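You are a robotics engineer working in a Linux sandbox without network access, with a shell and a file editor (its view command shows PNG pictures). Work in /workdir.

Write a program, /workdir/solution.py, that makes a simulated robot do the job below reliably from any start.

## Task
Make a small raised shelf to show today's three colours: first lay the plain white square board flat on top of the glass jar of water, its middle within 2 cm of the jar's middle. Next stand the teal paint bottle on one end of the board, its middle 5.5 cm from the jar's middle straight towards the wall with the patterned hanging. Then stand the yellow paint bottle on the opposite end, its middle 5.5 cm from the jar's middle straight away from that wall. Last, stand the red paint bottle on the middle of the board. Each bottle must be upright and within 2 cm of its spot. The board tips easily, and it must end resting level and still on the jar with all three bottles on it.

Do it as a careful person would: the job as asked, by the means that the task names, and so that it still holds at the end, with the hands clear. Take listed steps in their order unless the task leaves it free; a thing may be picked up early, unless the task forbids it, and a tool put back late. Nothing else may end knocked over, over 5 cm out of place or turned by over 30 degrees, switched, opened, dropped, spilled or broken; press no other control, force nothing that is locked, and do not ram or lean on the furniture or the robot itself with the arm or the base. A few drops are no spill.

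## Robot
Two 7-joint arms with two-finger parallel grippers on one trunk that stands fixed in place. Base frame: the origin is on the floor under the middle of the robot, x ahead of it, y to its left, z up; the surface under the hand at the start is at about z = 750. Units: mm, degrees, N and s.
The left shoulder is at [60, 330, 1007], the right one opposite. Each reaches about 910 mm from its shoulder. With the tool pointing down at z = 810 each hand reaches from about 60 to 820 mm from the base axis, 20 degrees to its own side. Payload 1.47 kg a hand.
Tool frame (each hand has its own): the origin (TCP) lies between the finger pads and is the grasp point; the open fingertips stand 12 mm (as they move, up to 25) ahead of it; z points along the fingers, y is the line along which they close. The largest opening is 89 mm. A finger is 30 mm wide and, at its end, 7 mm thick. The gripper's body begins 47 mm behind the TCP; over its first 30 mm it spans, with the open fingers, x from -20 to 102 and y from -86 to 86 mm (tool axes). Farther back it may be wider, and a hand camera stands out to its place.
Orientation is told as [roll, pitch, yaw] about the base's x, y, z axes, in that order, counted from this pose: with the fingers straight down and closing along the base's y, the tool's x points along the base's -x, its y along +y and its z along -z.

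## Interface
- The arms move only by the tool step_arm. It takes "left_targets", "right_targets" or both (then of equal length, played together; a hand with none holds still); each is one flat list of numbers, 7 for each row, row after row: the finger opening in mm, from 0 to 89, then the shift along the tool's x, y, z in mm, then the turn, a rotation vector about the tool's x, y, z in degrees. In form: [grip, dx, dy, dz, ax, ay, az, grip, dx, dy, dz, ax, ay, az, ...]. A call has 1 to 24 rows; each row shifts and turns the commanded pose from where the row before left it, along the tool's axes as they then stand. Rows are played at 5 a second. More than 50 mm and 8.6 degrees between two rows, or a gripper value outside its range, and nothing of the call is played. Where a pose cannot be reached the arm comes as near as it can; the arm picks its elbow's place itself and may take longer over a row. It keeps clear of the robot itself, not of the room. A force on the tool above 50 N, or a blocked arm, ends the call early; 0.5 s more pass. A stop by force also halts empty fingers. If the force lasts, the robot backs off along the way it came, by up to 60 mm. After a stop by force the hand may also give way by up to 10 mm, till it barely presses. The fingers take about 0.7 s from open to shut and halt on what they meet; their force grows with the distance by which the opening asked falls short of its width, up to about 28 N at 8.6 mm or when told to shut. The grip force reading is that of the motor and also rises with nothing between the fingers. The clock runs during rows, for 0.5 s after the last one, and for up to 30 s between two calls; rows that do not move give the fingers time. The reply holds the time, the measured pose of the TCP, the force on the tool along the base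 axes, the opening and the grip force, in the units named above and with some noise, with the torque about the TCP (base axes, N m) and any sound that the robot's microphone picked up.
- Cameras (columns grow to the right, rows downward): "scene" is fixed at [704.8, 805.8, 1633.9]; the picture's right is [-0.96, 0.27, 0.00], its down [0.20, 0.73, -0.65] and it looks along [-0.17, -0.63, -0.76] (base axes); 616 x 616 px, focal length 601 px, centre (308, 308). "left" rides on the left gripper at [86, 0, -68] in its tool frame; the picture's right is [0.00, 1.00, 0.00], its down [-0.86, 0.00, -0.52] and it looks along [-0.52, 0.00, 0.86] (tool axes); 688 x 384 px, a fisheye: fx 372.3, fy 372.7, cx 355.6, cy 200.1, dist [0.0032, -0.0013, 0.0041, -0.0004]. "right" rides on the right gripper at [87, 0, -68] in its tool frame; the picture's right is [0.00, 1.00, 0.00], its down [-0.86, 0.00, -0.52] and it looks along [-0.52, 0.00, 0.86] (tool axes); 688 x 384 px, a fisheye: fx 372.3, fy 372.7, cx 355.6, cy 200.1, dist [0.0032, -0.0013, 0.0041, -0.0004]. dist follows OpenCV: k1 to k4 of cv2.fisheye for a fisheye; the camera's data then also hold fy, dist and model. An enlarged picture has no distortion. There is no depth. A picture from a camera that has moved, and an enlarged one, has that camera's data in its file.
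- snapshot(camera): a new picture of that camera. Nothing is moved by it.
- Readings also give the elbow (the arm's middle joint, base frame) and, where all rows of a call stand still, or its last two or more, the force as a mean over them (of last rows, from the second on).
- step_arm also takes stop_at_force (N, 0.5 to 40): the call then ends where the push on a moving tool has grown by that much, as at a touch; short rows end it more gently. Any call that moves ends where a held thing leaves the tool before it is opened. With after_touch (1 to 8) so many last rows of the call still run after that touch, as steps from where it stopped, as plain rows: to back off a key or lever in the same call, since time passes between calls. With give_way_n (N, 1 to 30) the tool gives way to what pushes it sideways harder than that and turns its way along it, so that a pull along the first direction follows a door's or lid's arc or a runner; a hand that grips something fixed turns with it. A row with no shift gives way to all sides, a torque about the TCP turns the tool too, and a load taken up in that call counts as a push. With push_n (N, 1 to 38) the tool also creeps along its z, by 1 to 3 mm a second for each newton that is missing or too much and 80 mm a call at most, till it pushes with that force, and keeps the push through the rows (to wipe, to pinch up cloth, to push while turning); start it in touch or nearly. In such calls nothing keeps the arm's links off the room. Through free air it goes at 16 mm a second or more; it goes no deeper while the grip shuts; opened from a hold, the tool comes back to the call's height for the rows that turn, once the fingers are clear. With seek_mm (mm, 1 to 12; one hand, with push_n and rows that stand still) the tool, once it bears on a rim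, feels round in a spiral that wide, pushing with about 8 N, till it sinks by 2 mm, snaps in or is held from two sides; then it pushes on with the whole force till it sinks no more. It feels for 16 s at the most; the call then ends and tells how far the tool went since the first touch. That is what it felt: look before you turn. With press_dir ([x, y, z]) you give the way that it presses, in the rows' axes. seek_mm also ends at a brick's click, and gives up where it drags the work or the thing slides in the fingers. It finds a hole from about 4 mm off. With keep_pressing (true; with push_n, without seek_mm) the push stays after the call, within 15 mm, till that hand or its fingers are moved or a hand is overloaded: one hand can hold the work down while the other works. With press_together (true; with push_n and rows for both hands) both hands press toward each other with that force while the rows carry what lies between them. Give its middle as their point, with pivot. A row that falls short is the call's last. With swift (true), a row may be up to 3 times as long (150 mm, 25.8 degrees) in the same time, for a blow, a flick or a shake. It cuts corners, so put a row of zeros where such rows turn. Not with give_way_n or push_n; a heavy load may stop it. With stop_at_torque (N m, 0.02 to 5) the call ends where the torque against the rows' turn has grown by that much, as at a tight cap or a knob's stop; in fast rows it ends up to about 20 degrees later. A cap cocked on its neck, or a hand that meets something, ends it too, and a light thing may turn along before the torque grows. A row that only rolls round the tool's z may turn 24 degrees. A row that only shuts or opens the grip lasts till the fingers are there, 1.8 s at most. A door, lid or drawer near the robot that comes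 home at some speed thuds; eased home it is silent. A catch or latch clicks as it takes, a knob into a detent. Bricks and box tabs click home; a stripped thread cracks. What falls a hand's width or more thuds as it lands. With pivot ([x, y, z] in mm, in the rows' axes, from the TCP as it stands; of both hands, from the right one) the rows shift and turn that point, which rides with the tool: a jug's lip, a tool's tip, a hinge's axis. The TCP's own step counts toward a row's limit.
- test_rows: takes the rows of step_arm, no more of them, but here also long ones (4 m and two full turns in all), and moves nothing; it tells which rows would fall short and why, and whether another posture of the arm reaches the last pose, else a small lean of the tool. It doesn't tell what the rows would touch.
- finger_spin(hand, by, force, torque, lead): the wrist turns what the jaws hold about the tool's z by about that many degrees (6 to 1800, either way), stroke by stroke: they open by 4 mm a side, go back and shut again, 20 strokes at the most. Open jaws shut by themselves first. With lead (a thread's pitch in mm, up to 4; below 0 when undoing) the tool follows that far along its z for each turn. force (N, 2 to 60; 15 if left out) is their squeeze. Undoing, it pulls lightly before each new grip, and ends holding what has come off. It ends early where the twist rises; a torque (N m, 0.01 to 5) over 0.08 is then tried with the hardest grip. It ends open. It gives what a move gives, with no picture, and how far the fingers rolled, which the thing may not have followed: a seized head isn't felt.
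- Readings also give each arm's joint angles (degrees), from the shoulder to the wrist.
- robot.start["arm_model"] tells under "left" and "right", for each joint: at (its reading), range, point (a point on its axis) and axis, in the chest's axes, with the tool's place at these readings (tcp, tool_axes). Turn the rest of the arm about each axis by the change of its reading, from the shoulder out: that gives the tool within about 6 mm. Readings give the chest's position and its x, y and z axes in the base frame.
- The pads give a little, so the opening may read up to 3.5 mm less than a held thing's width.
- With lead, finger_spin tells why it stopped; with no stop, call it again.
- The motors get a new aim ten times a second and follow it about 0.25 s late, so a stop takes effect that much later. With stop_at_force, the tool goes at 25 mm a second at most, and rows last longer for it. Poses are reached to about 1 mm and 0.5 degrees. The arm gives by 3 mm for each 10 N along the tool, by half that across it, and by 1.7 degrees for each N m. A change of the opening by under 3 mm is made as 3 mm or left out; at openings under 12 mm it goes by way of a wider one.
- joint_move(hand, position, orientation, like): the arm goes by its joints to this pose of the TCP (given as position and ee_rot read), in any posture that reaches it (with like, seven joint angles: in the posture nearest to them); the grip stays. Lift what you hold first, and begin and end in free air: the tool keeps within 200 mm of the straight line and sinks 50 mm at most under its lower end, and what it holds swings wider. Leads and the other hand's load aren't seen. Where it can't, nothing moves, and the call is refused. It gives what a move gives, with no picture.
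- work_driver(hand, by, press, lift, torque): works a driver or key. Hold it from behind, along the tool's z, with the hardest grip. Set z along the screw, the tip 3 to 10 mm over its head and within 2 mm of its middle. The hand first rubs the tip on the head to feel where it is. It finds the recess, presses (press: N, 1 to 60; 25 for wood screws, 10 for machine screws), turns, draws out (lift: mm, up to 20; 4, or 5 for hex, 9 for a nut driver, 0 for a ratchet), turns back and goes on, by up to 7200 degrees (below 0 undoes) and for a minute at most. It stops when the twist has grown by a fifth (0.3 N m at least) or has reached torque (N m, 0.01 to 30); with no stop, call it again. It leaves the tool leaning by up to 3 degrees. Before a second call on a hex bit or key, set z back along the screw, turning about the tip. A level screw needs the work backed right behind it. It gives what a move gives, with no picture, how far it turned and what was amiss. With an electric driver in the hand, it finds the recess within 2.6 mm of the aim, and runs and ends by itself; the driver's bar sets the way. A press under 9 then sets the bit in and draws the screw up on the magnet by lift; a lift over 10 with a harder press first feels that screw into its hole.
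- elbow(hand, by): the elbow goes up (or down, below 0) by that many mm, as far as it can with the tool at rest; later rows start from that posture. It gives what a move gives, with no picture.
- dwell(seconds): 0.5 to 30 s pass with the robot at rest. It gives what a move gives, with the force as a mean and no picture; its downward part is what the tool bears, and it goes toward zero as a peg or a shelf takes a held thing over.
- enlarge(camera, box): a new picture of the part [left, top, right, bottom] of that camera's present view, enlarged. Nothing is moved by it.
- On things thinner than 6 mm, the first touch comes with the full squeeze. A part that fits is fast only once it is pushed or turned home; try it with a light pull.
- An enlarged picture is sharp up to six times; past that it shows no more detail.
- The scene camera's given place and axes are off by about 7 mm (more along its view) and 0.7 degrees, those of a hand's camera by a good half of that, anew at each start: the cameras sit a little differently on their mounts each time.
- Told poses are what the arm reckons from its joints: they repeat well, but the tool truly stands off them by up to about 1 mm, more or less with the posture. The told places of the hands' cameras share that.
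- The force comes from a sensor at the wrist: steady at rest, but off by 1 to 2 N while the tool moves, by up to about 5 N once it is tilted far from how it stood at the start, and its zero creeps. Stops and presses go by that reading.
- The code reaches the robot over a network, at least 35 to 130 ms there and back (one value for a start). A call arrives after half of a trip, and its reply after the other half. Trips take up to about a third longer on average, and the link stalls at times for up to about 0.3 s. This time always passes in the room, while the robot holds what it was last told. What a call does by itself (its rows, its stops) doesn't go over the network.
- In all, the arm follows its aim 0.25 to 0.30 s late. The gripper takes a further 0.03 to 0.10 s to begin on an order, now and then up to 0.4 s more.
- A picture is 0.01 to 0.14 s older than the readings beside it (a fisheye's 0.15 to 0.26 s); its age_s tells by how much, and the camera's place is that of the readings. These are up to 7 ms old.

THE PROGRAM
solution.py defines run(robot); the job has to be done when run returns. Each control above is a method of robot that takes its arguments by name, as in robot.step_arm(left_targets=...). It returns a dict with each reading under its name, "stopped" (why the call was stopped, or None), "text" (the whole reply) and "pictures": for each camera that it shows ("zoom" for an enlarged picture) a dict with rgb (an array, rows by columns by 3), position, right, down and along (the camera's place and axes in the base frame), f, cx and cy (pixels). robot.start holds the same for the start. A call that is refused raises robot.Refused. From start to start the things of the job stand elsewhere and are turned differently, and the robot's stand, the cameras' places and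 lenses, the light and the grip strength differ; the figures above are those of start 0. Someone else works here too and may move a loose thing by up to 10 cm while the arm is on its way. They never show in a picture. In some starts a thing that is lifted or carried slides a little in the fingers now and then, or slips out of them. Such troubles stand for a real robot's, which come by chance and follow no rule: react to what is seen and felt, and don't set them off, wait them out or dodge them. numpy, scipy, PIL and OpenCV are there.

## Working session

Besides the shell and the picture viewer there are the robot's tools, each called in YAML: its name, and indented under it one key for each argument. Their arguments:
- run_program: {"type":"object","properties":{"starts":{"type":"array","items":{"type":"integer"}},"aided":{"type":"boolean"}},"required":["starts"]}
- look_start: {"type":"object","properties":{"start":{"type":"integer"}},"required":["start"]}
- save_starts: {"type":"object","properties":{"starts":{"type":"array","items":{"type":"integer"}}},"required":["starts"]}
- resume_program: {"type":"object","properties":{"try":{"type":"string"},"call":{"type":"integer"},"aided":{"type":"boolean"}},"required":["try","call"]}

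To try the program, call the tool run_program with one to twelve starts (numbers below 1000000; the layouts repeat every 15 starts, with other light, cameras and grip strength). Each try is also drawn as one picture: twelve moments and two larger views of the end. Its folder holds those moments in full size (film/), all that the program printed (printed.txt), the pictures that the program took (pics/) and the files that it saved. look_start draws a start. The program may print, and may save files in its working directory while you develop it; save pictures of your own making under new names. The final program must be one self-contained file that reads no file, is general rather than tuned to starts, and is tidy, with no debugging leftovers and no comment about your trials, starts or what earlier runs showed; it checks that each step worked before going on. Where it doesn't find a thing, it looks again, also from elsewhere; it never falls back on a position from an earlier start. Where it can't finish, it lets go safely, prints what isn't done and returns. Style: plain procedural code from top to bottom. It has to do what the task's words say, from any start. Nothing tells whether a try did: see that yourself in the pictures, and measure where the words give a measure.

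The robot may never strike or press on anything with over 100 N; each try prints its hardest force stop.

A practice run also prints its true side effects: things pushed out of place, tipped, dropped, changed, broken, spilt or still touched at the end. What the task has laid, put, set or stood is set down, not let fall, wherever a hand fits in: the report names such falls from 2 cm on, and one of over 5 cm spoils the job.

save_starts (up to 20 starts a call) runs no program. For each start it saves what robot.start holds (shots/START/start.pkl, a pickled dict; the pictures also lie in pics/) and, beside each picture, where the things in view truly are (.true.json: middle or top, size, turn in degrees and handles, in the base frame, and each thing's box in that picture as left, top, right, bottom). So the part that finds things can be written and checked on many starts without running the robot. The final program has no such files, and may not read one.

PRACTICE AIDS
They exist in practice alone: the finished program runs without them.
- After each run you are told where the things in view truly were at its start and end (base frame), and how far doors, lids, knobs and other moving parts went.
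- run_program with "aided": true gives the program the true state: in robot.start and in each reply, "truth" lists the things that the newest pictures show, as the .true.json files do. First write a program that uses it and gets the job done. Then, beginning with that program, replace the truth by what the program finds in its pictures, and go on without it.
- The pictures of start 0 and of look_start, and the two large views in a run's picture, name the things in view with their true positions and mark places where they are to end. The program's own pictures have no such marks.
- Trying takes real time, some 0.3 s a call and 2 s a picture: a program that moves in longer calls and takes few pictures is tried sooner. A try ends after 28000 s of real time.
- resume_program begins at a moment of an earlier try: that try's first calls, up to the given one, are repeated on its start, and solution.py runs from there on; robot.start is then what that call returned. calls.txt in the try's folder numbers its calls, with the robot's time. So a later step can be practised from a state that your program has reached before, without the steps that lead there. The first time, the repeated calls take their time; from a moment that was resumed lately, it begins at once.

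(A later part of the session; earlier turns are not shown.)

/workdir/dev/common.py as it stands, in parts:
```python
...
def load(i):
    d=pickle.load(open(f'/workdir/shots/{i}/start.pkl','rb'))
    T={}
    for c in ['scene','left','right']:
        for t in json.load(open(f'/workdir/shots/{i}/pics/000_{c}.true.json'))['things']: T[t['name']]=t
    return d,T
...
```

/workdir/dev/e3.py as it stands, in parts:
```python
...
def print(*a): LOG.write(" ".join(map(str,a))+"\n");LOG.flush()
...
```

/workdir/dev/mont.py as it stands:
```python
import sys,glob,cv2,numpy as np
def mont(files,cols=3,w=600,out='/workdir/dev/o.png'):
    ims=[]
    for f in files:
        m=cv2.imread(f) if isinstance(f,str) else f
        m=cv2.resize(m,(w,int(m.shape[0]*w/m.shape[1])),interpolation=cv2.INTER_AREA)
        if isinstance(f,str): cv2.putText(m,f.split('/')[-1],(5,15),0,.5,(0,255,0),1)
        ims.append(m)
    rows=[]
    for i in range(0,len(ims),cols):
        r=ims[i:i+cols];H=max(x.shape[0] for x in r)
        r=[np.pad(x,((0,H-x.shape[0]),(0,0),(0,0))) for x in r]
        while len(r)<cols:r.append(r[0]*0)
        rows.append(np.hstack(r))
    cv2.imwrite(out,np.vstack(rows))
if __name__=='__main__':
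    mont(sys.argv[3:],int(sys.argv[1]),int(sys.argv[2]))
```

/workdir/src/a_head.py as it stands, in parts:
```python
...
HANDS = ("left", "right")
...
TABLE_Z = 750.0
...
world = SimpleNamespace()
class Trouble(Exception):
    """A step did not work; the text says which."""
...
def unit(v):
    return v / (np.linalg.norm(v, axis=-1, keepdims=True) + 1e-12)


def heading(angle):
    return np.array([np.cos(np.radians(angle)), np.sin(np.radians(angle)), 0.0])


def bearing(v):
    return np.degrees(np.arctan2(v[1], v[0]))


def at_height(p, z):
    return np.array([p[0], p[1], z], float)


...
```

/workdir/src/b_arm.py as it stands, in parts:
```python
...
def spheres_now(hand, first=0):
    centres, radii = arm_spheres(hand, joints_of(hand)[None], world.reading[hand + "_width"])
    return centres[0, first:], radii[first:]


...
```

run_program:
  starts: [16,17,18,19,20,21,22,23,24,25,26,27]
  aided: true

```text
start 16: the program ran to its end; ended at 37 s after 29 calls; force stops 0; side effects: none; picture: runs/005_start16/film.png
truly, at the start (base frame, mm): practice canvas board middle [798.0, 200.0, 752.0], turned -167.0 degrees; rinse jar middle [638.0, 103.0, 796.0], turned -135.0 degrees; teal paint bottle middle [819.0, -294.0, 793.0], turned 143.0 degrees; yellow paint bottle middle [798.0, -361.0, 793.0], turned -178.0 degrees; red paint bottle middle [723.0, -288.0, 793.0], turned 111.0 degrees; red paint flip lid middle [724.0, -288.0, 845.0], turned to -0.0 degrees (shut 0.0, open 150.0); red paint bottle cap middle [723.0, -288.0, 832.0], turned 111.0 degrees; rose window painting middle [627.0, -388.0, 758.0], turned -138.0 degrees; orange-tipped pen middle [690.0, -278.0, 755.0], turned 119.0 degrees; orange-tipped pen cap middle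 [719.0, -326.0, 755.0], turned 119.0 degrees
truly, at the end (base frame, mm): practice canvas board middle [798.0, 200.0, 752.0], turned -167.0 degrees; rinse jar middle [638.0, 103.0, 796.0], turned -135.0 degrees; teal paint bottle middle [819.0, -294.0, 793.0], turned 143.0 degrees; yellow paint bottle middle [798.0, -361.0, 793.0], turned -178.0 degrees; red paint bottle middle [723.0, -288.0, 793.0], turned 111.0 degrees; rubber stamp middle [474.0, -658.0, 913.0], turned -125.0 degrees; mount-board title card middle [371.0, -725.0, 881.0], turned -139.0 degrees; ink pad lid middle [463.0, -788.0, 894.0], turned to -0.0 degrees (shut 0.0, open 175.0); rose window painting middle [627.0, -388.0, 758.0], turned -138.0 degrees; ink pad middle [463.0, -788.0, 886.0], turned -135.0 degrees
truly, parts that move: red paint flip lid turns from 0 (shut) to 150 (open) degrees: -0 at the start, -0 to -0 on the way, -0 at the end; ink pad lid turns from 0 (shut) to 175 (open) degrees: -0 at the start, -0 to -0 on the way, -0 at the end; teal paint flip lid turns from 0 (shut) to 150 (open) degrees: -0 at the start, -0 to -0 on the way, -0 at the end; yellow paint flip lid turns from 0 (shut) to 150 (open) degrees: -0 at the start, -0 to -0 on the way, -0 at the end

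start 17: the program ran to its end; ended at 36 s after 29 calls; force stops 0; side effects: none; picture: runs/005_start17/film.png
truly, at the start (base frame, mm): practice canvas board middle [740.0, 192.0, 752.0], turned 57.0 degrees; rinse jar middle [557.0, 139.0, 796.0], turned -135.0 degrees; teal paint bottle middle [784.0, -330.0, 793.0], turned 143.0 degrees; yellow paint bottle middle [762.0, -397.0, 793.0], turned -178.0 degrees; red paint bottle middle [688.0, -324.0, 793.0], turned 111.0 degrees; red paint flip lid middle [688.0, -323.0, 845.0], turned to -0.0 degrees (shut 0.0, open 150.0); red paint bottle cap middle [688.0, -324.0, 832.0], turned 111.0 degrees; orange-tipped pen middle [655.0, -314.0, 755.0], turned 119.0 degrees; rose window painting middle [591.0, -424.0, 758.0], turned -138.0 degrees; orange-tipped pen cap middle [683.0, -361.0, 755.0], turned 119.0 degrees; yellow paint flip lid middle [762.0, -396.0, 845.0], turned to -0.0 degrees (shut 0.0, open 150.0); teal paint flip lid middle [784.0, -329.0, 845.0], turned to -0.0 degrees (shut 0.0, open 150.0); yellow paint bottle cap middle [762.0, -397.0, 832.0], turned -178.0 degrees; teal paint bottle cap middle [784.0, -330.0, 832.0], turned 143.0 degrees; butterfly painting middle [732.0, -170.0, 758.0], turned -135.0 degrees; rubber stamp middle [439.0, -693.0, 913.0], turned -125.0 degrees
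truly, at the end (base frame, mm): practice canvas board middle [740.0, 192.0, 752.0], turned 57.0 degrees; rinse jar middle [557.0, 139.0, 796.0], turned -135.0 degrees; teal paint bottle middle [784.0, -330.0, 793.0], turned 143.0 degrees; yellow paint bottle middle [762.0, -397.0, 793.0], turned -178.0 degrees; red paint bottle middle [688.0, -324.0, 793.0], turned 111.0 degrees; rubber stamp middle [439.0, -693.0, 913.0], turned -125.0 degrees; mount-board title card middle [336.0, -760.0, 881.0], turned -139.0 degrees; rose window painting middle [591.0, -424.0, 758.0], turned -138.0 degrees; red paint flip lid middle [688.0, -323.0, 845.0], turned to -0.0 degrees (shut 0.0, open 150.0); red paint bottle cap middle [688.0, -324.0, 832.0], turned 111.0 degrees
truly, parts that move: red paint flip lid turns from 0 (shut) to 150 (open) degrees: -0 at the start, -0 to -0 on the way, -0 at the end; yellow paint flip lid turns from 0 (shut) to 150 (open) degrees: -0 at the start, -0 to -0 on the way, -0 at the end; teal paint flip lid turns from 0 (shut) to 150 (open) degrees: -0 at the start, -0 to -0 on the way, -0 at the end

start 18: the program ran to its end; ended at 36 s after 29 calls; force stops 0; side effects: none; picture: runs/005_start18/film.png
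truly, at the start (base frame, mm): practice canvas board middle [817.0, 366.0, 752.0], turned 141.0 degrees; rinse jar middle [575.0, 180.0, 796.0], turned -135.0 degrees; teal paint bottle middle [819.0, -294.0, 793.0], turned 143.0 degrees; yellow paint bottle middle [798.0, -361.0, 793.0], turned -178.0 degrees; red paint bottle middle [723.0, -288.0, 793.0], turned 111.0 degrees; red paint flip lid middle [724.0, -288.0, 845.0], turned to -0.0 degrees (shut 0.0, open 150.0); red paint bottle cap middle [723.0, -288.0, 832.0], turned 111.0 degrees; orange-tipped pen middle [690.0, -278.0, 755.0], turned 119.0 degrees; butterfly painting middle [767.0, -134.0, 758.0], turned -135.0 degrees; rose window painting middle [627.0, -388.0, 758.0], turned -138.0 degrees
truly, at the end (base frame, mm): practice canvas board middle [817.0, 366.0, 752.0], turned 141.0 degrees; rinse jar middle [575.0, 180.0, 796.0], turned -135.0 degrees; teal paint bottle middle [819.0, -294.0, 793.0], turned 143.0 degrees; yellow paint bottle middle [798.0, -361.0, 793.0], turned -178.0 degrees; red paint bottle middle [723.0, -288.0, 793.0], turned 111.0 degrees; rubber stamp middle [474.0, -658.0, 913.0], turned -125.0 degrees; mount-board title card middle [371.0, -725.0, 881.0], turned -139.0 degrees; ink pad lid middle [463.0, -788.0, 894.0], turned to -0.0 degrees (shut 0.0, open 175.0); rose window painting middle [627.0, -388.0, 758.0], turned -138.0 degrees; ink pad middle [463.0, -788.0, 886.0], turned -135.0 degrees
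truly, parts that move: red paint flip lid turns from 0 (shut) to 150 (open) degrees: -0 at the start, -0 to -0 on the way, -0 at the end; ink pad lid turns from 0 (shut) to 175 (open) degrees: -0 at the start, -0 to -0 on the way, -0 at the end; teal paint flip lid turns from 0 (shut) to 150 (open) degrees: -0 at the start, -0 to -0 on the way, -0 at the end; yellow paint flip lid turns from 0 (shut) to 150 (open) degrees: -0 at the start, -0 to -0 on the way, -0 at the end

start 19: the program ran to its end; ended at 36 s after 29 calls; force stops 0; side effects: none; picture: runs/005_start19/film.png
truly, at the start (base frame, mm): practice canvas board middle [706.0, 172.0, 752.0], turned -16.0 degrees; rinse jar middle [744.0, -32.0, 796.0], turned -135.0 degrees; teal paint bottle middle [749.0, -365.0, 793.0], turned 143.0 degrees; yellow paint bottle middle [727.0, -432.0, 793.0], turned -178.0 degrees; red paint bottle middle [653.0, -359.0, 793.0], turned 111.0 degrees; red paint flip lid middle [653.0, -359.0, 845.0], turned to -0.0 degrees (shut 0.0, open 150.0); red paint bottle cap middle [653.0, -359.0, 832.0], turned 111.0 degrees; orange-tipped pen middle [620.0, -349.0, 755.0], turned 119.0 degrees; rose window painting middle [556.0, -459.0, 758.0], turned -138.0 degrees; orange-tipped pen cap middle [648.0, -397.0, 755.0], turned 119.0 degrees; teal paint flip lid middle [748.0, -365.0, 845.0], turned to -0.0 degrees (shut 0.0, open 150.0); butterfly painting middle [696.0, -205.0, 758.0], turned -135.0 degrees; yellow paint flip lid middle [727.0, -432.0, 845.0], turned to -0.0 degrees (shut 0.0, open 150.0); teal paint bottle cap middle [749.0, -365.0, 832.0], turned 143.0 degrees; yellow paint bottle cap middle [727.0, -432.0, 832.0],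 turned -178.0 degrees
truly, at the end (base frame, mm): practice canvas board middle [706.0, 172.0, 752.0], turned -16.0 degrees; rinse jar middle [744.0, -32.0, 796.0], turned -135.0 degrees; teal paint bottle middle [749.0, -365.0, 793.0], turned 143.0 degrees; yellow paint bottle middle [727.0, -432.0, 793.0], turned -178.0 degrees; red paint bottle middle [653.0, -359.0, 793.0], turned 111.0 degrees; rubber stamp middle [403.0, -728.0, 913.0], turned -125.0 degrees; rose window painting middle [556.0, -459.0, 758.0], turned -138.0 degrees; red paint flip lid middle [653.0, -359.0, 845.0], turned to -0.0 degrees (shut 0.0, open 150.0); red paint bottle cap middle [653.0, -359.0, 832.0], turned 111.0 degrees; mount-board title card middle [301.0, -795.0, 881.0], turned -139.0 degrees; orange-tipped pen middle [620.0, -349.0, 755.0], turned 119.0 degrees; yellow paint flip lid middle [727.0, -432.0, 845.0], turned to -0.0 degrees (shut 0.0, open 150.0); orange-tipped pen cap middle [648.0, -397.0, 755.0], turned 119.0 degrees
truly, parts that move: red paint flip lid turns from 0 (shut) to 150 (open) degrees: -0 at the start, -0 to -0 on the way, -0 at the end; teal paint flip lid turns from 0 (shut) to 150 (open) degrees: -0 at the start, -0 to -0 on the way, -0 at the end; yellow paint flip lid turns from 0 (shut) to 150 (open) degrees: -0 at the start, -0 to -0 on the way, -0 at the end

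start 20: the program ran to its end; ended at 36 s after 29 calls; force stops 0; side effects: none; picture: runs/005_start20/film.png
truly, at the start (base frame, mm): practice canvas board middle [428.0, 342.0, 752.0], turned 38.0 degrees; rinse jar middle [600.0, 83.0, 796.0], turned -90.0 degrees; teal paint bottle middle [837.0, -329.0, 793.0], turned -172.0 degrees; yellow paint bottle middle [869.0, -392.0, 793.0], turned -133.0 degrees; red paint bottle middle [765.0, -393.0, 793.0], turned 156.0 degrees; wheel head middle [635.0, 320.0, 789.0], turned to -0.0 degrees (shut 0.0, open 360.0); banding wheel middle [635.0, 320.0, 765.0], turned -90.0 degrees; butterfly painting middle [687.0, -253.0, 758.0], turned -90.0 degrees; long dotting tool middle [739.0, -111.0, 764.0], turned -83.0 degrees; red paint flip lid middle [765.0, -392.0, 845.0], turned to -0.0 degrees (shut 0.0, open 150.0); red paint bottle cap middle [765.0, -393.0, 832.0], turned 156.0 degrees; black-tipped pen cap middle [756.0, 348.0, 755.0], turned 84.0 degrees; half-done ring painting middle [430.0, 510.0, 752.0], turned -90.0 degrees
truly, at the end (base frame, mm): practice canvas board middle [428.0, 342.0, 752.0], turned 38.0 degrees; rinse jar middle [600.0, 83.0, 796.0], turned -90.0 degrees; teal paint bottle middle [837.0, -329.0, 793.0], turned -172.0 degrees; yellow paint bottle middle [869.0, -392.0, 793.0], turned -133.0 degrees; red paint bottle middle [765.0, -393.0, 793.0], turned 156.0 degrees; half-done ring painting middle [430.0, 510.0, 752.0], turned -90.0 degrees; wheel head middle [635.0, 320.0, 789.0], turned to -0.0 degrees (shut 0.0, open 360.0)
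truly, parts that move: wheel head turns from 0 (shut) to 360 (open) degrees: -0 at the start, -0 to -0 on the way, -0 at the end; red paint flip lid turns from 0 (shut) to 150 (open) degrees: -0 at the start, -0 to -0 on the way, -0 at the end; gesso pump slides from 0 (shut) to 13 (open) mm: -0 at the start, -0 to -0 on the way, -0 at the end; teal paint flip lid turns from 0 (shut) to 150 (open) degrees: -0 at the start, -0 to -0 on the way, -0 at the end; yellow paint flip lid turns from 0 (shut) to 150 (open) degrees: -0 at the start, -0 to -0 on the way, -0 at the end

start 21: the program ran to its end; ended at 36 s after 29 calls; force stops 0; side effects: none; picture: runs/005_start21/film.png
truly, at the start (base frame, mm): practice canvas board middle [716.0, 267.0, 752.0], turned 44.0 degrees; rinse jar middle [709.0, 7.0, 796.0], turned -135.0 degrees; teal paint bottle middle [784.0, -400.0, 793.0], turned 143.0 degrees; yellow paint bottle middle [762.0, -467.0, 793.0], turned -178.0 degrees; red paint bottle middle [688.0, -394.0, 793.0], turned 111.0 degrees; red paint flip lid middle [688.0, -394.0, 845.0], turned to -0.0 degrees (shut 0.0, open 150.0); red paint bottle cap middle [688.0, -394.0, 832.0], turned 111.0 degrees; orange-tipped pen middle [655.0, -384.0, 755.0], turned 119.0 degrees; rose window painting middle [591.0, -495.0, 758.0], turned -138.0 degrees; orange-tipped pen cap middle [683.0, -432.0, 755.0], turned 119.0 degrees; butterfly painting middle [732.0, -240.0, 758.0], turned -135.0 degrees; teal paint flip lid middle [784.0, -400.0, 845.0], turned to -0.0 degrees (shut 0.0, open 150.0); teal paint bottle cap middle [784.0, -400.0, 832.0], turned 143.0 degrees; yellow paint flip lid middle [762.0, -467.0, 845.0], turned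 to -0.0 degrees (shut 0.0, open 150.0); yellow paint bottle cap middle [762.0, -467.0, 832.0], turned -178.0 degrees; blue-tipped pen cap middle [829.0, -330.0, 755.0], turned 60.0 degrees
truly, at the end (base frame, mm): practice canvas board middle [716.0, 267.0, 752.0], turned 44.0 degrees; rinse jar middle [709.0, 7.0, 796.0], turned -135.0 degrees; teal paint bottle middle [784.0, -400.0, 793.0], turned 143.0 degrees; yellow paint bottle middle [762.0, -467.0, 793.0], turned -178.0 degrees; red paint bottle middle [688.0, -394.0, 793.0], turned 111.0 degrees; rubber stamp middle [439.0, -764.0, 913.0], turned -125.0 degrees; rose window painting middle [591.0, -495.0, 758.0], turned -138.0 degrees; red paint flip lid middle [688.0, -394.0, 845.0], turned to -0.0 degrees (shut 0.0, open 150.0); red paint bottle cap middle [688.0, -394.0, 832.0], turned 111.0 degrees
truly, parts that move: red paint flip lid turns from 0 (shut) to 150 (open) degrees: -0 at the start, -0 to -0 on the way, -0 at the end; teal paint flip lid turns from 0 (shut) to 150 (open) degrees: -0 at the start, -0 to -0 on the way, -0 at the end; yellow paint flip lid turns from 0 (shut) to 150 (open) degrees: -0 at the start, -0 to -0 on the way, -0 at the end

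start 22: the program ran to its end; ended at 36 s after 29 calls; force stops 0; side effects: none; picture: runs/005_start22/film.png
truly, at the start (base frame, mm): practice canvas board middle [882.0, 342.0, 752.0], turned 66.0 degrees; rinse jar middle [527.0, 165.0, 796.0], turned -135.0 degrees; teal paint bottle middle [784.0, -330.0, 793.0], turned 143.0 degrees; yellow paint bottle middle [762.0, -397.0, 793.0], turned -178.0 degrees; red paint bottle middle [688.0, -324.0, 793.0], turned 111.0 degrees; red paint flip lid middle [688.0, -323.0, 845.0], turned to -0.0 degrees (shut 0.0, open 150.0); red paint bottle cap middle [688.0, -324.0, 832.0], turned 111.0 degrees; orange-tipped pen middle [655.0, -314.0, 755.0], turned 119.0 degrees; rose window painting middle [591.0, -424.0, 758.0], turned -138.0 degrees; butterfly painting middle [732.0, -170.0, 758.0], turned -135.0 degrees; orange-tipped pen cap middle [683.0, -361.0, 755.0], turned 119.0 degrees; teal paint flip lid middle [784.0, -329.0, 845.0], turned to -0.0 degrees (shut 0.0, open 150.0); teal paint bottle cap middle [784.0, -330.0, 832.0], turned 143.0 degrees
truly, at the end (base frame, mm): practice canvas board middle [882.0, 342.0, 752.0], turned 66.0 degrees; rinse jar middle [527.0, 165.0, 796.0], turned -135.0 degrees; teal paint bottle middle [784.0, -330.0, 793.0], turned 143.0 degrees; yellow paint bottle middle [762.0, -397.0, 793.0], turned -178.0 degrees; red paint bottle middle [688.0, -324.0, 793.0], turned 111.0 degrees; rubber stamp middle [439.0, -693.0, 913.0], turned -125.0 degrees; mount-board title card middle [336.0, -760.0, 881.0], turned -139.0 degrees; rose window painting middle [591.0, -424.0, 758.0], turned -138.0 degrees; red paint flip lid middle [688.0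, -323.0, 845.0], turned to -0.0 degrees (shut 0.0, open 150.0); red paint bottle cap middle [688.0, -324.0, 832.0], turned 111.0 degrees
truly, parts that move: red paint flip lid turns from 0 (shut) to 150 (open) degrees: -0 at the start, -0 to -0 on the way, -0 at the end; teal paint flip lid turns from 0 (shut) to 150 (open) degrees: -0 at the start, -0 to -0 on the way, -0 at the end; yellow paint flip lid turns from 0 (shut) to 150 (open) degrees: -0 at the start, -0 to -0 on the way, -0 at the end

start 23: the program ran to its end; ended at 39 s after 29 calls; force stops 0; side effects: none; picture: runs/005_start23/film.png
truly, at the start (base frame, mm): practice canvas board middle [323.0, 304.0, 752.0], turned 5.0 degrees; rinse jar middle [521.0, -10.0, 796.0], turned -90.0 degrees; teal paint bottle middle [837.0, -329.0, 793.0], turned -172.0 degrees; yellow paint bottle middle [869.0, -392.0, 793.0], turned -133.0 degrees; red paint bottle middle [765.0, -393.0, 793.0], turned 156.0 degrees; butterfly painting middle [687.0, -253.0, 758.0], turned -90.0 degrees; red paint flip lid middle [765.0, -392.0, 845.0], turned to -0.0 degrees (shut 0.0, open 150.0); red paint bottle cap middle [765.0, -393.0, 832.0], turned 156.0 degrees; orange-tipped pen middle [735.0, -409.0, 755.0], turned 164.0 degrees; teal paint flip lid middle [837.0, -329.0, 845.0], turned to -0.0 degrees (shut 0.0, open 150.0); teal paint bottle cap middle [837.0, -329.0, 832.0], turned -172.0 degrees; long dotting tool middle [739.0, -111.0, 764.0], turned -83.0 degrees; orange-tipped pen cap middle [789.0, -423.0, 755.0], turned 164.0 degrees; yellow paint flip lid middle [869.0, -392.0, 845.0], turned to -0.0 degrees (shut 0.0, open 150.0); blue-tipped pen cap middle [820.0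, -247.0, 755.0], turned 105.0 degrees; blue-tipped pen middle [807.0, -194.0, 755.0], turned 105.0 degrees
truly, at the end (base frame, mm): practice canvas board middle [323.0, 304.0, 752.0], turned 5.0 degrees; rinse jar middle [521.0, -10.0, 796.0], turned -90.0 degrees; teal paint bottle middle [837.0, -329.0, 793.0], turned -172.0 degrees; yellow paint bottle middle [869.0, -392.0, 793.0], turned -133.0 degrees; red paint bottle middle [765.0, -393.0, 793.0], turned 156.0 degrees; half-done ring painting middle [430.0, 510.0, 752.0], turned -90.0 degrees; wheel head middle [635.0, 320.0, 789.0], turned to -0.0 degrees (shut 0.0, open 360.0)
truly, parts that move: red paint flip lid turns from 0 (shut) to 150 (open) degrees: -0 at the start, -0 to -0 on the way, -0 at the end; teal paint flip lid turns from 0 (shut) to 150 (open) degrees: -0 at the start, -0 to -0 on the way, -0 at the end; yellow paint flip lid turns from 0 (shut) to 150 (open) degrees: -0 at the start, -0 to -0 on the way, -0 at the end; wheel head turns from 0 (shut) to 360 (open) degrees: -0 at the start, -0 to -0 on the way, -0 at the end; gesso pump slides from 0 (shut) to 13 (open) mm: -0 at the start, -0 to -0 on the way, -0 at the end

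start 24: the program ran to its end; ended at 37 s after 29 calls; force stops 0; side effects: none; picture: runs/005_start24/film.png
truly, at the start (base frame, mm): practice canvas board middle [449.0, 244.0, 752.0], turned 147.0 degrees; rinse jar middle [312.0, -159.0, 796.0], turned -90.0 degrees; teal paint bottle middle [837.0, -329.0, 793.0], turned -172.0 degrees; yellow paint bottle middle [869.0, -392.0, 793.0], turned -133.0 degrees; red paint bottle middle [765.0, -393.0, 793.0], turned 156.0 degrees; red paint flip lid middle [765.0, -392.0, 845.0], turned to -0.0 degrees (shut 0.0, open 150.0); red paint bottle cap middle [765.0, -393.0, 832.0], turned 156.0 degrees; butterfly painting middle [687.0, -253.0, 758.0], turned -90.0 degrees; orange-tipped pen middle [735.0, -409.0, 755.0], turned 164.0 degrees; teal paint flip lid middle [837.0, -329.0, 845.0], turned to -0.0 degrees (shut 0.0, open 150.0); teal paint bottle cap middle [837.0, -329.0, 832.0], turned -172.0 degrees; orange-tipped pen cap middle [789.0, -423.0, 755.0], turned 164.0 degrees; rose window painting middle [768.0, -532.0, 758.0], turned -93.0 degrees; yellow paint flip lid middle [869.0, -392.0, 845.0], turned to -0.0 degrees (shut 0.0, open 150.0); yellow paint bottle cap middle [869.0, -392.0, 832.0], turned -133.0 degrees; tool drawer middle [457.0, 180.0, 667.0], slid to 0.0 (shut 0.0, open 300.0)
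truly, at the end (base frame, mm): practice canvas board middle [449.0, 244.0, 752.0], turned 147.0 degrees; rinse jar middle [312.0, -159.0, 796.0], turned -90.0 degrees; teal paint bottle middle [837.0, -329.0, 793.0], turned -172.0 degrees; yellow paint bottle middle [869.0, -392.0, 793.0], turned -133.0 degrees; red paint bottle middle [765.0, -393.0, 793.0], turned 156.0 degrees; half-done ring painting middle [430.0, 510.0, 752.0], turned -90.0 degrees; wheel head middle [635.0, 320.0, 789.0], turned to -0.0 degrees (shut 0.0, open 360.0); banding wheel middle [635.0, 320.0, 765.0], turned -90.0 degrees
truly, parts that move: red paint flip lid turns from 0 (shut) to 150 (open) degrees: -0 at the start, -0 to -0 on the way, -0 at the end; teal paint flip lid turns from 0 (shut) to 150 (open) degrees: -0 at the start, -0 to -0 on the way, -0 at the end; yellow paint flip lid turns from 0 (shut) to 150 (open) degrees: -0 at the start, -0 to -0 on the way, -0 at the end; tool drawer slides from 0 (shut) to 300 (open) mm: 0 at the start, 0 to 0 on the way, 0 at the end; wheel head turns from 0 (shut) to 360 (open) degrees: -0 at the start, -0 to -0 on the way, -0 at the end; gesso pump slides from 0 (shut) to 13 (open) mm: -0 at the start, -0 to -0 on the way, -0 at the end

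start 25: the program ran to its end; ended at 36 s after 29 calls; force stops 0; side effects: none; picture: runs/005_start25/film.png
truly, at the start (base frame, mm): practice canvas board middle [317.0, 215.0, 752.0], turned -178.0 degrees; rinse jar middle [599.0, 120.0, 796.0], turned -90.0 degrees; teal paint bottle middle [837.0, -229.0, 793.0], turned -172.0 degrees; yellow paint bottle middle [869.0, -292.0, 793.0], turned -133.0 degrees; red paint bottle middle [765.0, -293.0, 793.0], turned 156.0 degrees; butterfly painting middle [687.0, -153.0, 758.0], turned -90.0 degrees; red paint flip lid middle [765.0, -292.0, 845.0], turned to -0.0 degrees (shut 0.0, open 150.0); red paint bottle cap middle [765.0, -293.0, 832.0], turned 156.0 degrees; orange-tipped pen middle [735.0, -309.0, 755.0], turned 164.0 degrees
truly, at the end (base frame, mm): practice canvas board middle [317.0, 215.0, 752.0], turned -178.0 degrees; rinse jar middle [599.0, 120.0, 796.0], turned -90.0 degrees; teal paint bottle middle [837.0, -229.0, 793.0], turned -172.0 degrees; yellow paint bottle middle [869.0, -292.0, 793.0], turned -133.0 degrees; red paint bottle middle [765.0, -293.0, 793.0], turned 156.0 degrees; wheel head middle [635.0, 420.0, 789.0], turned to -0.0 degrees (shut 0.0, open 360.0)
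truly, parts that move: red paint flip lid turns from 0 (shut) to 150 (open) degrees: -0 at the start, -0 to -0 on the way, -0 at the end; wheel head turns from 0 (shut) to 360 (open) degrees: -0 at the start, -0 to -0 on the way, -0 at the end; teal paint flip lid turns from 0 (shut) to 150 (open) degrees: -0 at the start, -0 to -0 on the way, -0 at the end; yellow paint flip lid turns from 0 (shut) to 150 (open) degrees: -0 at the start, -0 to -0 on the way, -0 at the end

start 26: the program ran to its end; ended at 37 s after 29 calls; force stops 0; side effects: none; picture: runs/005_start26/film.png
truly, at the start (base frame, mm): practice canvas board middle [931.0, 282.0, 752.0], turned 136.0 degrees; rinse jar middle [670.0, 3.0, 796.0], turned -135.0 degrees; teal paint bottle middle [819.0, -365.0, 793.0], turned 143.0 degrees; yellow paint bottle middle [798.0, -432.0, 793.0], turned -178.0 degrees; red paint bottle middle [723.0, -359.0, 793.0], turned 111.0 degrees; red paint flip lid middle [724.0, -359.0, 845.0], turned to -0.0 degrees (shut 0.0, open 150.0); red paint bottle cap middle [723.0, -359.0, 832.0], turned 111.0 degrees; orange-tipped pen middle [690.0, -349.0, 755.0], turned 119.0 degrees; rose window painting middle [627.0, -459.0, 758.0], turned -138.0 degrees
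truly, at the end (base frame, mm): practice canvas board middle [931.0, 282.0, 752.0], turned 136.0 degrees; rinse jar middle [670.0, 3.0, 796.0], turned -135.0 degrees; teal paint bottle middle [819.0, -365.0, 793.0], turned 143.0 degrees; yellow paint bottle middle [798.0, -432.0, 793.0], turned -178.0 degrees; red paint bottle middle [723.0, -359.0, 793.0], turned 111.0 degrees; rubber stamp middle [474.0, -728.0, 913.0], turned -125.0 degrees; mount-board title card middle [371.0, -795.0, 881.0], turned -139.0 degrees; rose window painting middle [627.0, -459.0, 758.0], turned -138.0 degrees
truly, parts that move: red paint flip lid turns from 0 (shut) to 150 (open) degrees: -0 at the start, -0 to -0 on the way, -0 at the end; teal paint flip lid turns from 0 (shut) to 150 (open) degrees: -0 at the start, -0 to -0 on the way, -0 at the end; yellow paint flip lid turns from 0 (shut) to 150 (open) degrees: -0 at the start, -0 to -0 on the way, -0 at the end

start 27: the program ran to its end; ended at 34 s after 29 calls; force stops 0; side effects: none; picture: runs/005_start27/film.png
truly, at the start (base frame, mm): practice canvas board middle [914.0, 308.0, 752.0], turned -137.0 degrees; rinse jar middle [692.0, 195.0, 796.0], turned -135.0 degrees; teal paint bottle middle [819.0, -365.0, 793.0], turned 143.0 degrees; yellow paint bottle middle [798.0, -432.0, 793.0], turned -178.0 degrees; red paint bottle middle [723.0, -359.0, 793.0], turned 111.0 degrees; red paint flip lid middle [724.0, -359.0, 845.0], turned to -0.0 degrees (shut 0.0, open 150.0); red paint bottle cap middle [723.0, -359.0, 832.0], turned 111.0 degrees; orange-tipped pen middle [690.0, -349.0, 755.0], turned 119.0 degrees
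truly, at the end (base frame, mm): practice canvas board middle [914.0, 308.0, 752.0], turned -137.0 degrees; rinse jar middle [692.0, 195.0, 796.0], turned -135.0 degrees; teal paint bottle middle [819.0, -365.0, 793.0], turned 143.0 degrees; yellow paint bottle middle [798.0, -432.0, 793.0], turned -178.0 degrees; red paint bottle middle [723.0, -359.0, 793.0], turned 111.0 degrees; rubber stamp middle [474.0, -728.0, 913.0], turned -125.0 degrees; mount-board title card middle [371.0, -795.0, 881.0], turned -139.0 degrees; rose window painting middle [627.0, -459.0, 758.0], turned -138.0 degrees
truly, parts that move: red paint flip lid turns from 0 (shut) to 150 (open) degrees: -0 at the start, -0 to -0 on the way, -0 at the end; teal paint flip lid turns from 0 (shut) to 150 (open) degrees: -0 at the start, -0 to -0 on the way, -0 at the end; yellow paint flip lid turns from 0 (shut) to 150 (open) degrees: -0 at the start, -0 to -0 on the way, -0 at the end
```

```bash
cd /workdir; cat > src/c_cam.py <<'E'
# ---------------------------------------------------------------- cameras

def make_view(camera, picture):
    """A picture with its camera's data, and a mask of the pixels that the arms don't hide."""
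    view = SimpleNamespace(
        camera=camera, rgb=picture["rgb"][..., :3].astype(np.float32), dist=picture.get("dist"),
        told_eye=np.array(picture["position"], float),
        told_axes=Rotation.from_matrix(np.column_stack([picture[k] for k in ("right", "down", "along")])).as_matrix(),
        focal=np.array([picture["f"], picture.get("fy", picture["f"])]),
        centre=np.array([picture["cx"], picture["cy"]]) - 0.5)
    correct(view)
    rows, columns = view.rgb.shape[:2]
    rays = rays_of(view, np.stack(np.meshgrid(np.arange(columns), np.arange(rows)), -1))
    view.clear = np.ones((rows, columns), np.float32)
    for hand in HANDS:
        for centre, radius in zip(*spheres_now(hand)):
            way = centre - view.eye
            reach, radius = np.linalg.norm(way), radius + (4 if hand == camera else 12)
            if hand != camera or (radius < 19 and reach > 60):
                view.clear[rays @ way > np.sqrt(max(reach ** 2 - radius ** 2, 0))] = 0
    return view


def correct(view):
    """Apply what is known of how the camera sits on its mount."""
    error = world.mount_error[view.camera]
    view.eye = view.told_eye + view.told_axes @ error[:3]
    view.axes = view.told_axes @ Rotation.from_rotvec(error[3:], degrees=True).as_matrix()


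def snap(camera):
    return make_view(camera, world.robot.snapshot(camera=camera)["pictures"][camera])


def bent(view, angle):
    return angle * np.polyval([*view.dist[::-1], 1], angle ** 2)


def pixels_of(view, points):
    local = (points - view.eye) @ view.axes
    if view.dist is None:
        flat = local[..., :2] / np.maximum(local[..., 2:], 1e-3)
    else:
        radius = np.linalg.norm(local[..., :2], axis=-1, keepdims=True) + 1e-9
        flat = local[..., :2] / radius * bent(view, np.minimum(np.arctan2(radius, local[..., 2:]), 1.5))
    return view.centre + view.focal * flat


def rays_of(view, pixels):
    flat = (pixels - view.centre) / view.focal
    radius = np.linalg.norm(flat, axis=-1, keepdims=True) + 1e-9
    angle = np.arctan(radius) if view.dist is None else 2 * radius - bent(view, radius)
    return np.concatenate([flat / radius * np.sin(angle), np.cos(angle)], -1) @ view.axes.T


def sample(view, image, points):
    """Values of an image of this view at points of the room; 0 outside the picture."""
    pixels = pixels_of(view, points).astype(np.float32).reshape(-1, points.shape[-2], 2)
    values = cv2.remap(image, pixels, None, cv2.INTER_LINEAR)
    return values.reshape(points.shape[:-1] + image.shape[2:])


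def level_grid(centre, half, cell, z, yaw=0.0):
    """A square of points at height z; the first index runs along yaw, the second to its left."""
    steps = np.arange(-half, half + cell / 2, cell)
    return at_height(centre, z) + steps[:, None, None] * heading(yaw) + steps[None, :, None] * heading(yaw + 90)


def view_pose(hand, eye, target, spin):
    """The tool pose whose camera looks from eye at target, with the fingers on the side of bearing spin."""
    along = unit(target - eye)
    right = unit(np.cross(heading(spin), along))
    offset, axes = world.mount[hand]
    rot = np.column_stack([right, np.cross(along, right), along]) @ axes.T
    return eye - rot @ offset, rot


def features(view):
    """SIFT features of the picture and of its copy laid flat on the table: [(rays, descriptors)] * 2."""
    grey = cv2.createCLAHE(3.0, (8, 8)).apply(view.rgb.mean(2).astype(np.uint8))
    grid = level_grid((650, 0), 600, 1.5, TABLE_Z)
    near = (unit(view.eye - grid)[..., 2] > 0.45) * sample(view, view.clear, grid)
    found = []
    for image, mask in ((grey, view.clear), (sample(view, grey, grid), near)):
        mask = cv2.erode((mask > 0.99).astype(np.uint8), np.ones((13, 13), np.uint8))
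        keys, descriptors = cv2.SIFT_create(1500, contrastThreshold=0.02, enable_precise_upscale=True
                                            ).detectAndCompute(image, mask)
        pixels = np.array([key.pt for key in keys]).reshape(-1, 2)
        if image is grey:
            rays = rays_of(view, pixels)
        else:
            rays = unit(grid[0, 0] + 1.5 * pixels[:, ::-1] @ np.eye(2, 3) - view.eye)
        found.append((rays, unit(descriptors) if keys else np.zeros((0, 128))))
    return found


def meet(eye_a, ray_a, eye_b, ray_b):
    """Where pairs of rays come nearest, by what angle (radians) they miss, and the nearer range."""
    normal, base = np.cross(ray_a, ray_b), eye_b - eye_a
    size = (normal ** 2).sum(-1) + 1e-9
    range_a = (np.cross(base, ray_b) * normal).sum(-1) / size
    range_b = (np.cross(base, ray_a) * normal).sum(-1) / size
    point = (eye_a + ray_a * range_a[:, None] + eye_b + ray_b * range_b[:, None]) / 2
    miss = (base * normal).sum(-1) / np.sqrt(size * (range_a ** 2 + range_b ** 2 + 1))
    return point, miss, np.minimum(range_a, range_b)


def match_views(views):
    """Pairs of rays that show the same feature: their view numbers and their directions in the camera's axes."""
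    found = [features(view) for view in views]
    numbers, directions = [], []
    for (a, b), kind in product(combinations(range(len(views)), 2), range(2)):
        (rays_a, keys_a), (rays_b, keys_b) = found[a][kind], found[b][kind]
        base = views[b].eye - views[a].eye
        if min(len(rays_a), len(rays_b)) < 10 or np.linalg.norm(base) < 80:
            continue
        unlike = np.sqrt(np.maximum(2 - 2 * keys_a @ keys_b.T, 0))
        unlike[np.abs(unit(np.cross(rays_a, base)) @ rays_b.T) > 0.06] = 0.8
        best, two = unlike.argmin(1), np.partition(unlike, 1, axis=1)[:, :2]
        _, miss, reach = meet(views[a].eye, rays_a, views[b].eye, rays_b[best])
        good = ((two[:, 0] < 0.7 * two[:, 1]) & (two[:, 0] < 0.45) & (unlike.argmin(0)[best] == np.arange(len(best)))
                & (np.abs(miss) < 0.04) & (reach > 150) & (reach < 1600))
        for i in np.flatnonzero(good)[:200]:
            numbers.append((a, b))
            directions.append((rays_a[i] @ views[a].axes, rays_b[best[i]] @ views[b].axes))
    return np.array(numbers), np.array(directions)


def calibrate(views):
    """Find each camera's mounting error from features that the views share; returns those features' places."""
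    numbers, directions = match_views(views)
    if len(numbers) < 100:
        raise Trouble("the pictures share too few features")
    cameras = list(world.mount_error)
    spread = np.array([[7] * 3 + [0.7] * 3 if name == "scene" else [4] * 3 + [0.4] * 3 for name in cameras]).ravel()

    def triangulate(errors):
        world.mount_error.update(zip(cameras, errors.reshape(-1, 6)))
        for view in views:
            correct(view)
        eyes = np.array([view.eye for view in views])[numbers]
        rays = (np.array([view.axes for view in views])[numbers] @ directions[..., None])[..., 0]
        return meet(eyes[:, 0], rays[:, 0], eyes[:, 1], rays[:, 1])

    errors = np.zeros(len(spread))
    for scale in (0.01, 0.003, 0.001):
        errors = least_squares(lambda e: np.r_[triangulate(e)[1] / scale, e / spread], errors,
                               loss="cauchy", x_scale=spread, max_nfev=15).x
    points, miss, _ = triangulate(errors)
    return points[np.abs(miss) < 0.002]


def find_wall(points):
    """The level direction towards the upright plane that bears most features, and its distance; or None."""
    high = points[points[:, 2] > TABLE_Z + 60]
    count, normal, distance = 0, None, 0
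    for yaw in range(-180, 180):
        counts = np.convolve(np.histogram(high @ heading(yaw), np.arange(400, 2000, 10))[0], np.ones(3), "same")
        if counts.max() > count:
            count, normal, distance = counts.max(), heading(yaw), 405 + 10 * counts.argmax()
    if count < 60:
        return None
    for _ in range(3):
        inliers = high[np.abs(high @ normal - distance) < 18]
        spread, axes = np.linalg.eigh(np.cov(inliers[:, :2].T))
        normal = at_height(axes[:, 0] * np.sign(axes[:, 0] @ normal[:2]), 0)
        distance = np.median(inliers @ normal)
    print('wall', count, len(high), np.sqrt(spread).round())  # DBG
    return (normal, distance) if spread[1] > 100 ** 2 else None


E
cat > dev/off.py <<'E'
import pickle,glob,time,sys,os
for f in sorted(glob.glob('/workdir/src/[a-y]_*.py')): exec(compile(open(f).read(),f,'exec'))
sys.path.insert(0,'/workdir/dev')
from mont import mont
RUNS=sorted(glob.glob('/workdir/runs/00[45]_start*/'),key=lambda s:int(s.split('start')[1][:-1])%15)
def setup(run,calib=True):
    start,out=pickle.load(open(run+'survey.pkl','rb'))
    world.arm_model=start['arm_model'];world.mount_error={c:np.zeros(6) for c in('left','right','scene')}
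    world.bottles={};world.jar=world.shelf=None
    T={t['name']:t for t in start['truth']}
    views=[]
    cache=run+'cal.pkl'
    if calib and os.path.exists(cache): world.mount_error,world.points=pickle.load(open(cache,'rb'))
    for cam,pic,rd,tr in out:
        world.reading=rd;views.append(make_view(cam,pic))
        for t in tr or []: T[t['name']]=t
    return views,T
E
cat > dev/t1.py <<'E'
exec(open('/workdir/dev/off.py').read())
np.set_printoptions(precision=2,suppress=True,linewidth=200)
for run in RUNS:
    views,T=setup(run,False);t=time.time()
    P=calibrate(views);pickle.dump((world.mount_error,P),open(run+'cal.pkl','wb'))
    w=find_wall(P)
    z=P[:,2];m=(abs(z-750)<3)
    print(run[-12:],len(P),round(time.time()-t),'wall',round(bearing(w[0]),2),round(w[1]),'z',m.sum(),np.median(z[m]).round(2),np.median(z[abs(z-765)<4]).round(2),world.mount_error['left'],world.mount_error['right'])
E
python3 dev/t1.py
```

```text
wall 1169.0 1497 [  8. 210.]
/004_start0/ 8187 16 wall -44.43 1038 z 727 750.78 764.8 [ 2.74  0.41 -4.19  0.3  -0.31 -0.35] [ 0.81 -2.08 -3.4  -0.08  0.43  0.45]
wall 839.0 1081 [  8. 314.]
005_start16/ 7530 17 wall -45.43 1040 z 415 750.09 764.05 [ 6.99  1.21  3.26 -0.48 -0.21 -0.58] [ 0.86  0.57  3.82  0.38 -0.27  0.12]
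wall 1051.0 1582 [  9. 242.]
005_start17/ 9260 15 wall -44.69 1041 z 488 751.0 766.43 [ 1.7   0.53 -0.13  0.11 -0.43  0.45] [-0.35 -1.17  1.33  0.35 -0.05 -0.28]
wall 1584.0 1767 [  6. 262.]
005_start18/ 10290 16 wall -45.19 1044 z 608 749.31 762.87 [ 1.44 -2.13 -3.2   0.19 -0.18  0.44] [ 3.22  3.2   8.87 -0.07 -0.27  0.01]
wall 1263.0 1608 [  8. 258.]
005_start19/ 8266 15 wall -44.78 1047 z 554 750.4 765.06 [ 0.72 -7.35  1.61 -0.45  0.06 -0.07] [-0.41  3.18 -6.39 -0.18  0.4   0.26]
wall 1689.0 2110 [  8. 265.]
005_start20/ 8031 19 wall -0.04 1089 z 734 750.59 763.6 [ 4.41 -1.39 -3.61  0.36 -0.17  0.24] [ 1.34 -4.55 -2.11 -0.01  0.17  0.29]
wall 430.0 876 [ 10. 244.]
005_start21/ 7255 16 wall -42.2 1102 z 388 751.45 766.53 [ 0.16  2.17 -0.25 -0.06 -0.09 -0.23] [ 2.4   3.32 -9.17  0.22  0.12  0.11]
wall 1191.0 1667 [  9. 236.]
005_start22/ 7968 18 wall -44.72 1044 z 452 750.43 765.45 [-2.72  0.16 -9.01 -0.19 -0.35  0.2 ] [-1.85  1.21  2.65  0.46 -0.38  0.27]
wall 2372.0 2782 [  7. 275.]
005_start23/ 9396 15 wall 0.64 1090 z 593 751.05 766.29 [-0.72  0.11  2.63 -0.36 -0.04  0.03] [-1.71  2.63 -4.12  0.15 -0.39 -0.07]
wall 2968.0 3290 [  6. 252.]
005_start24/ 9827 15 wall 0.2 1091 z 816 750.62 765.28 [ 4.66  2.07 -5.96 -0.07 -0.34 -0.24] [-1.35 -2.37  1.83 -0.05  0.17  0.51]
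wall 1182.0 1659 [  9. 273.]
005_start25/ 7444 15 wall -0.73 1091 z 496 750.73 766.01 [-4.25 -5.35 -1.68 -0.35  0.55  0.15] [-3.94  3.57 -2.1  -0.02 -0.34  0.18]
wall 978.0 1439 [  9. 224.]
005_start26/ 8185 12 wall -44.48 1094 z 841 750.09 764.83 [ 2.17  1.12 -3.   -0.15 -0.21 -0.46] [ 0.62 -0.33  0.39  0.36  0.06 -0.01]
wall 828.0 1075 [  8. 241.]
005_start27/ 6786 14 wall -45.79 1089 z 503 750.13 766.12 [ 4.15 -1.19 -7.73  0.15  0.11 -0.15] [ 2.65  4.77 -2.25  0.44  0.03  0.11]
wall 1578.0 1828 [  8. 311.]
004_start14/ 7355 13 wall -0.41 1034 z 557 751.04 766.83 [ 0.02  1.11 -6.39  0.1  -0.31  0.19] [-0.8  -0.87 -2.57  0.23  0.15  0.38]
```

```bash
cd /workdir; cat > dev/t2.py <<'E'
exec(open('/workdir/dev/off.py').read())
out=[]
for k in [0,3,9,13]:
    run=RUNS[k];views,T=setup(run)
    n,d=find_wall(world.points);yaw=bearing(n)
    grid=level_grid((600,50),600,2,750,yaw)
    tex=[];W=[];cols=[]
    for v in views:
        w=(sample(v,v.clear,grid)>0.99)*(unit(v.eye-grid)[...,2]>0.5)*(v.camera!='scene')
        w=cv2.erode(w.astype(np.uint8),np.ones((9,9),np.uint8)).astype(np.float32)
        c=sample(v,cv2.GaussianBlur(v.rgb,(0,0),.7),grid);L=np.log(c.mean(2)+8)
        b=cv2.GaussianBlur(L,(0,0),1.0)-cv2.GaussianBlur(L,(0,0),3)
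        b=b/np.sqrt(cv2.GaussianBlur(b*b,(0,0),4)+1e-5)
        tex.append(b*w);W.append(w);cols.append(np.where(w[...,None]>0,c,np.nan))
    tex=np.array(tex);W=np.array(W);N=W.sum(0)
    C=cv2.GaussianBlur(tex.sum(0)**2-(tex**2).sum(0),(0,0),5)/cv2.GaussianBlur(N*(N-1)+.01,(0,0),5)
    import warnings;warnings.simplefilter('ignore')
    med=np.nan_to_num(np.nanmedian(cols,0))
    out+=[med[::-1,::-1,::-1].astype(np.uint8),cv2.cvtColor(np.clip(C[::-1,::-1]*300+50,0,255).astype(np.uint8),cv2.COLOR_GRAY2BGR)]
mont(out,4,480)
E
python3 dev/t2.py
```

```text
wall 1169.0 1497 [  8. 210.]
wall 1584.0 1767 [  6. 262.]
wall 2968.0 3290 [  6. 252.]
wall 1578.0 1828 [  8. 311.]
```

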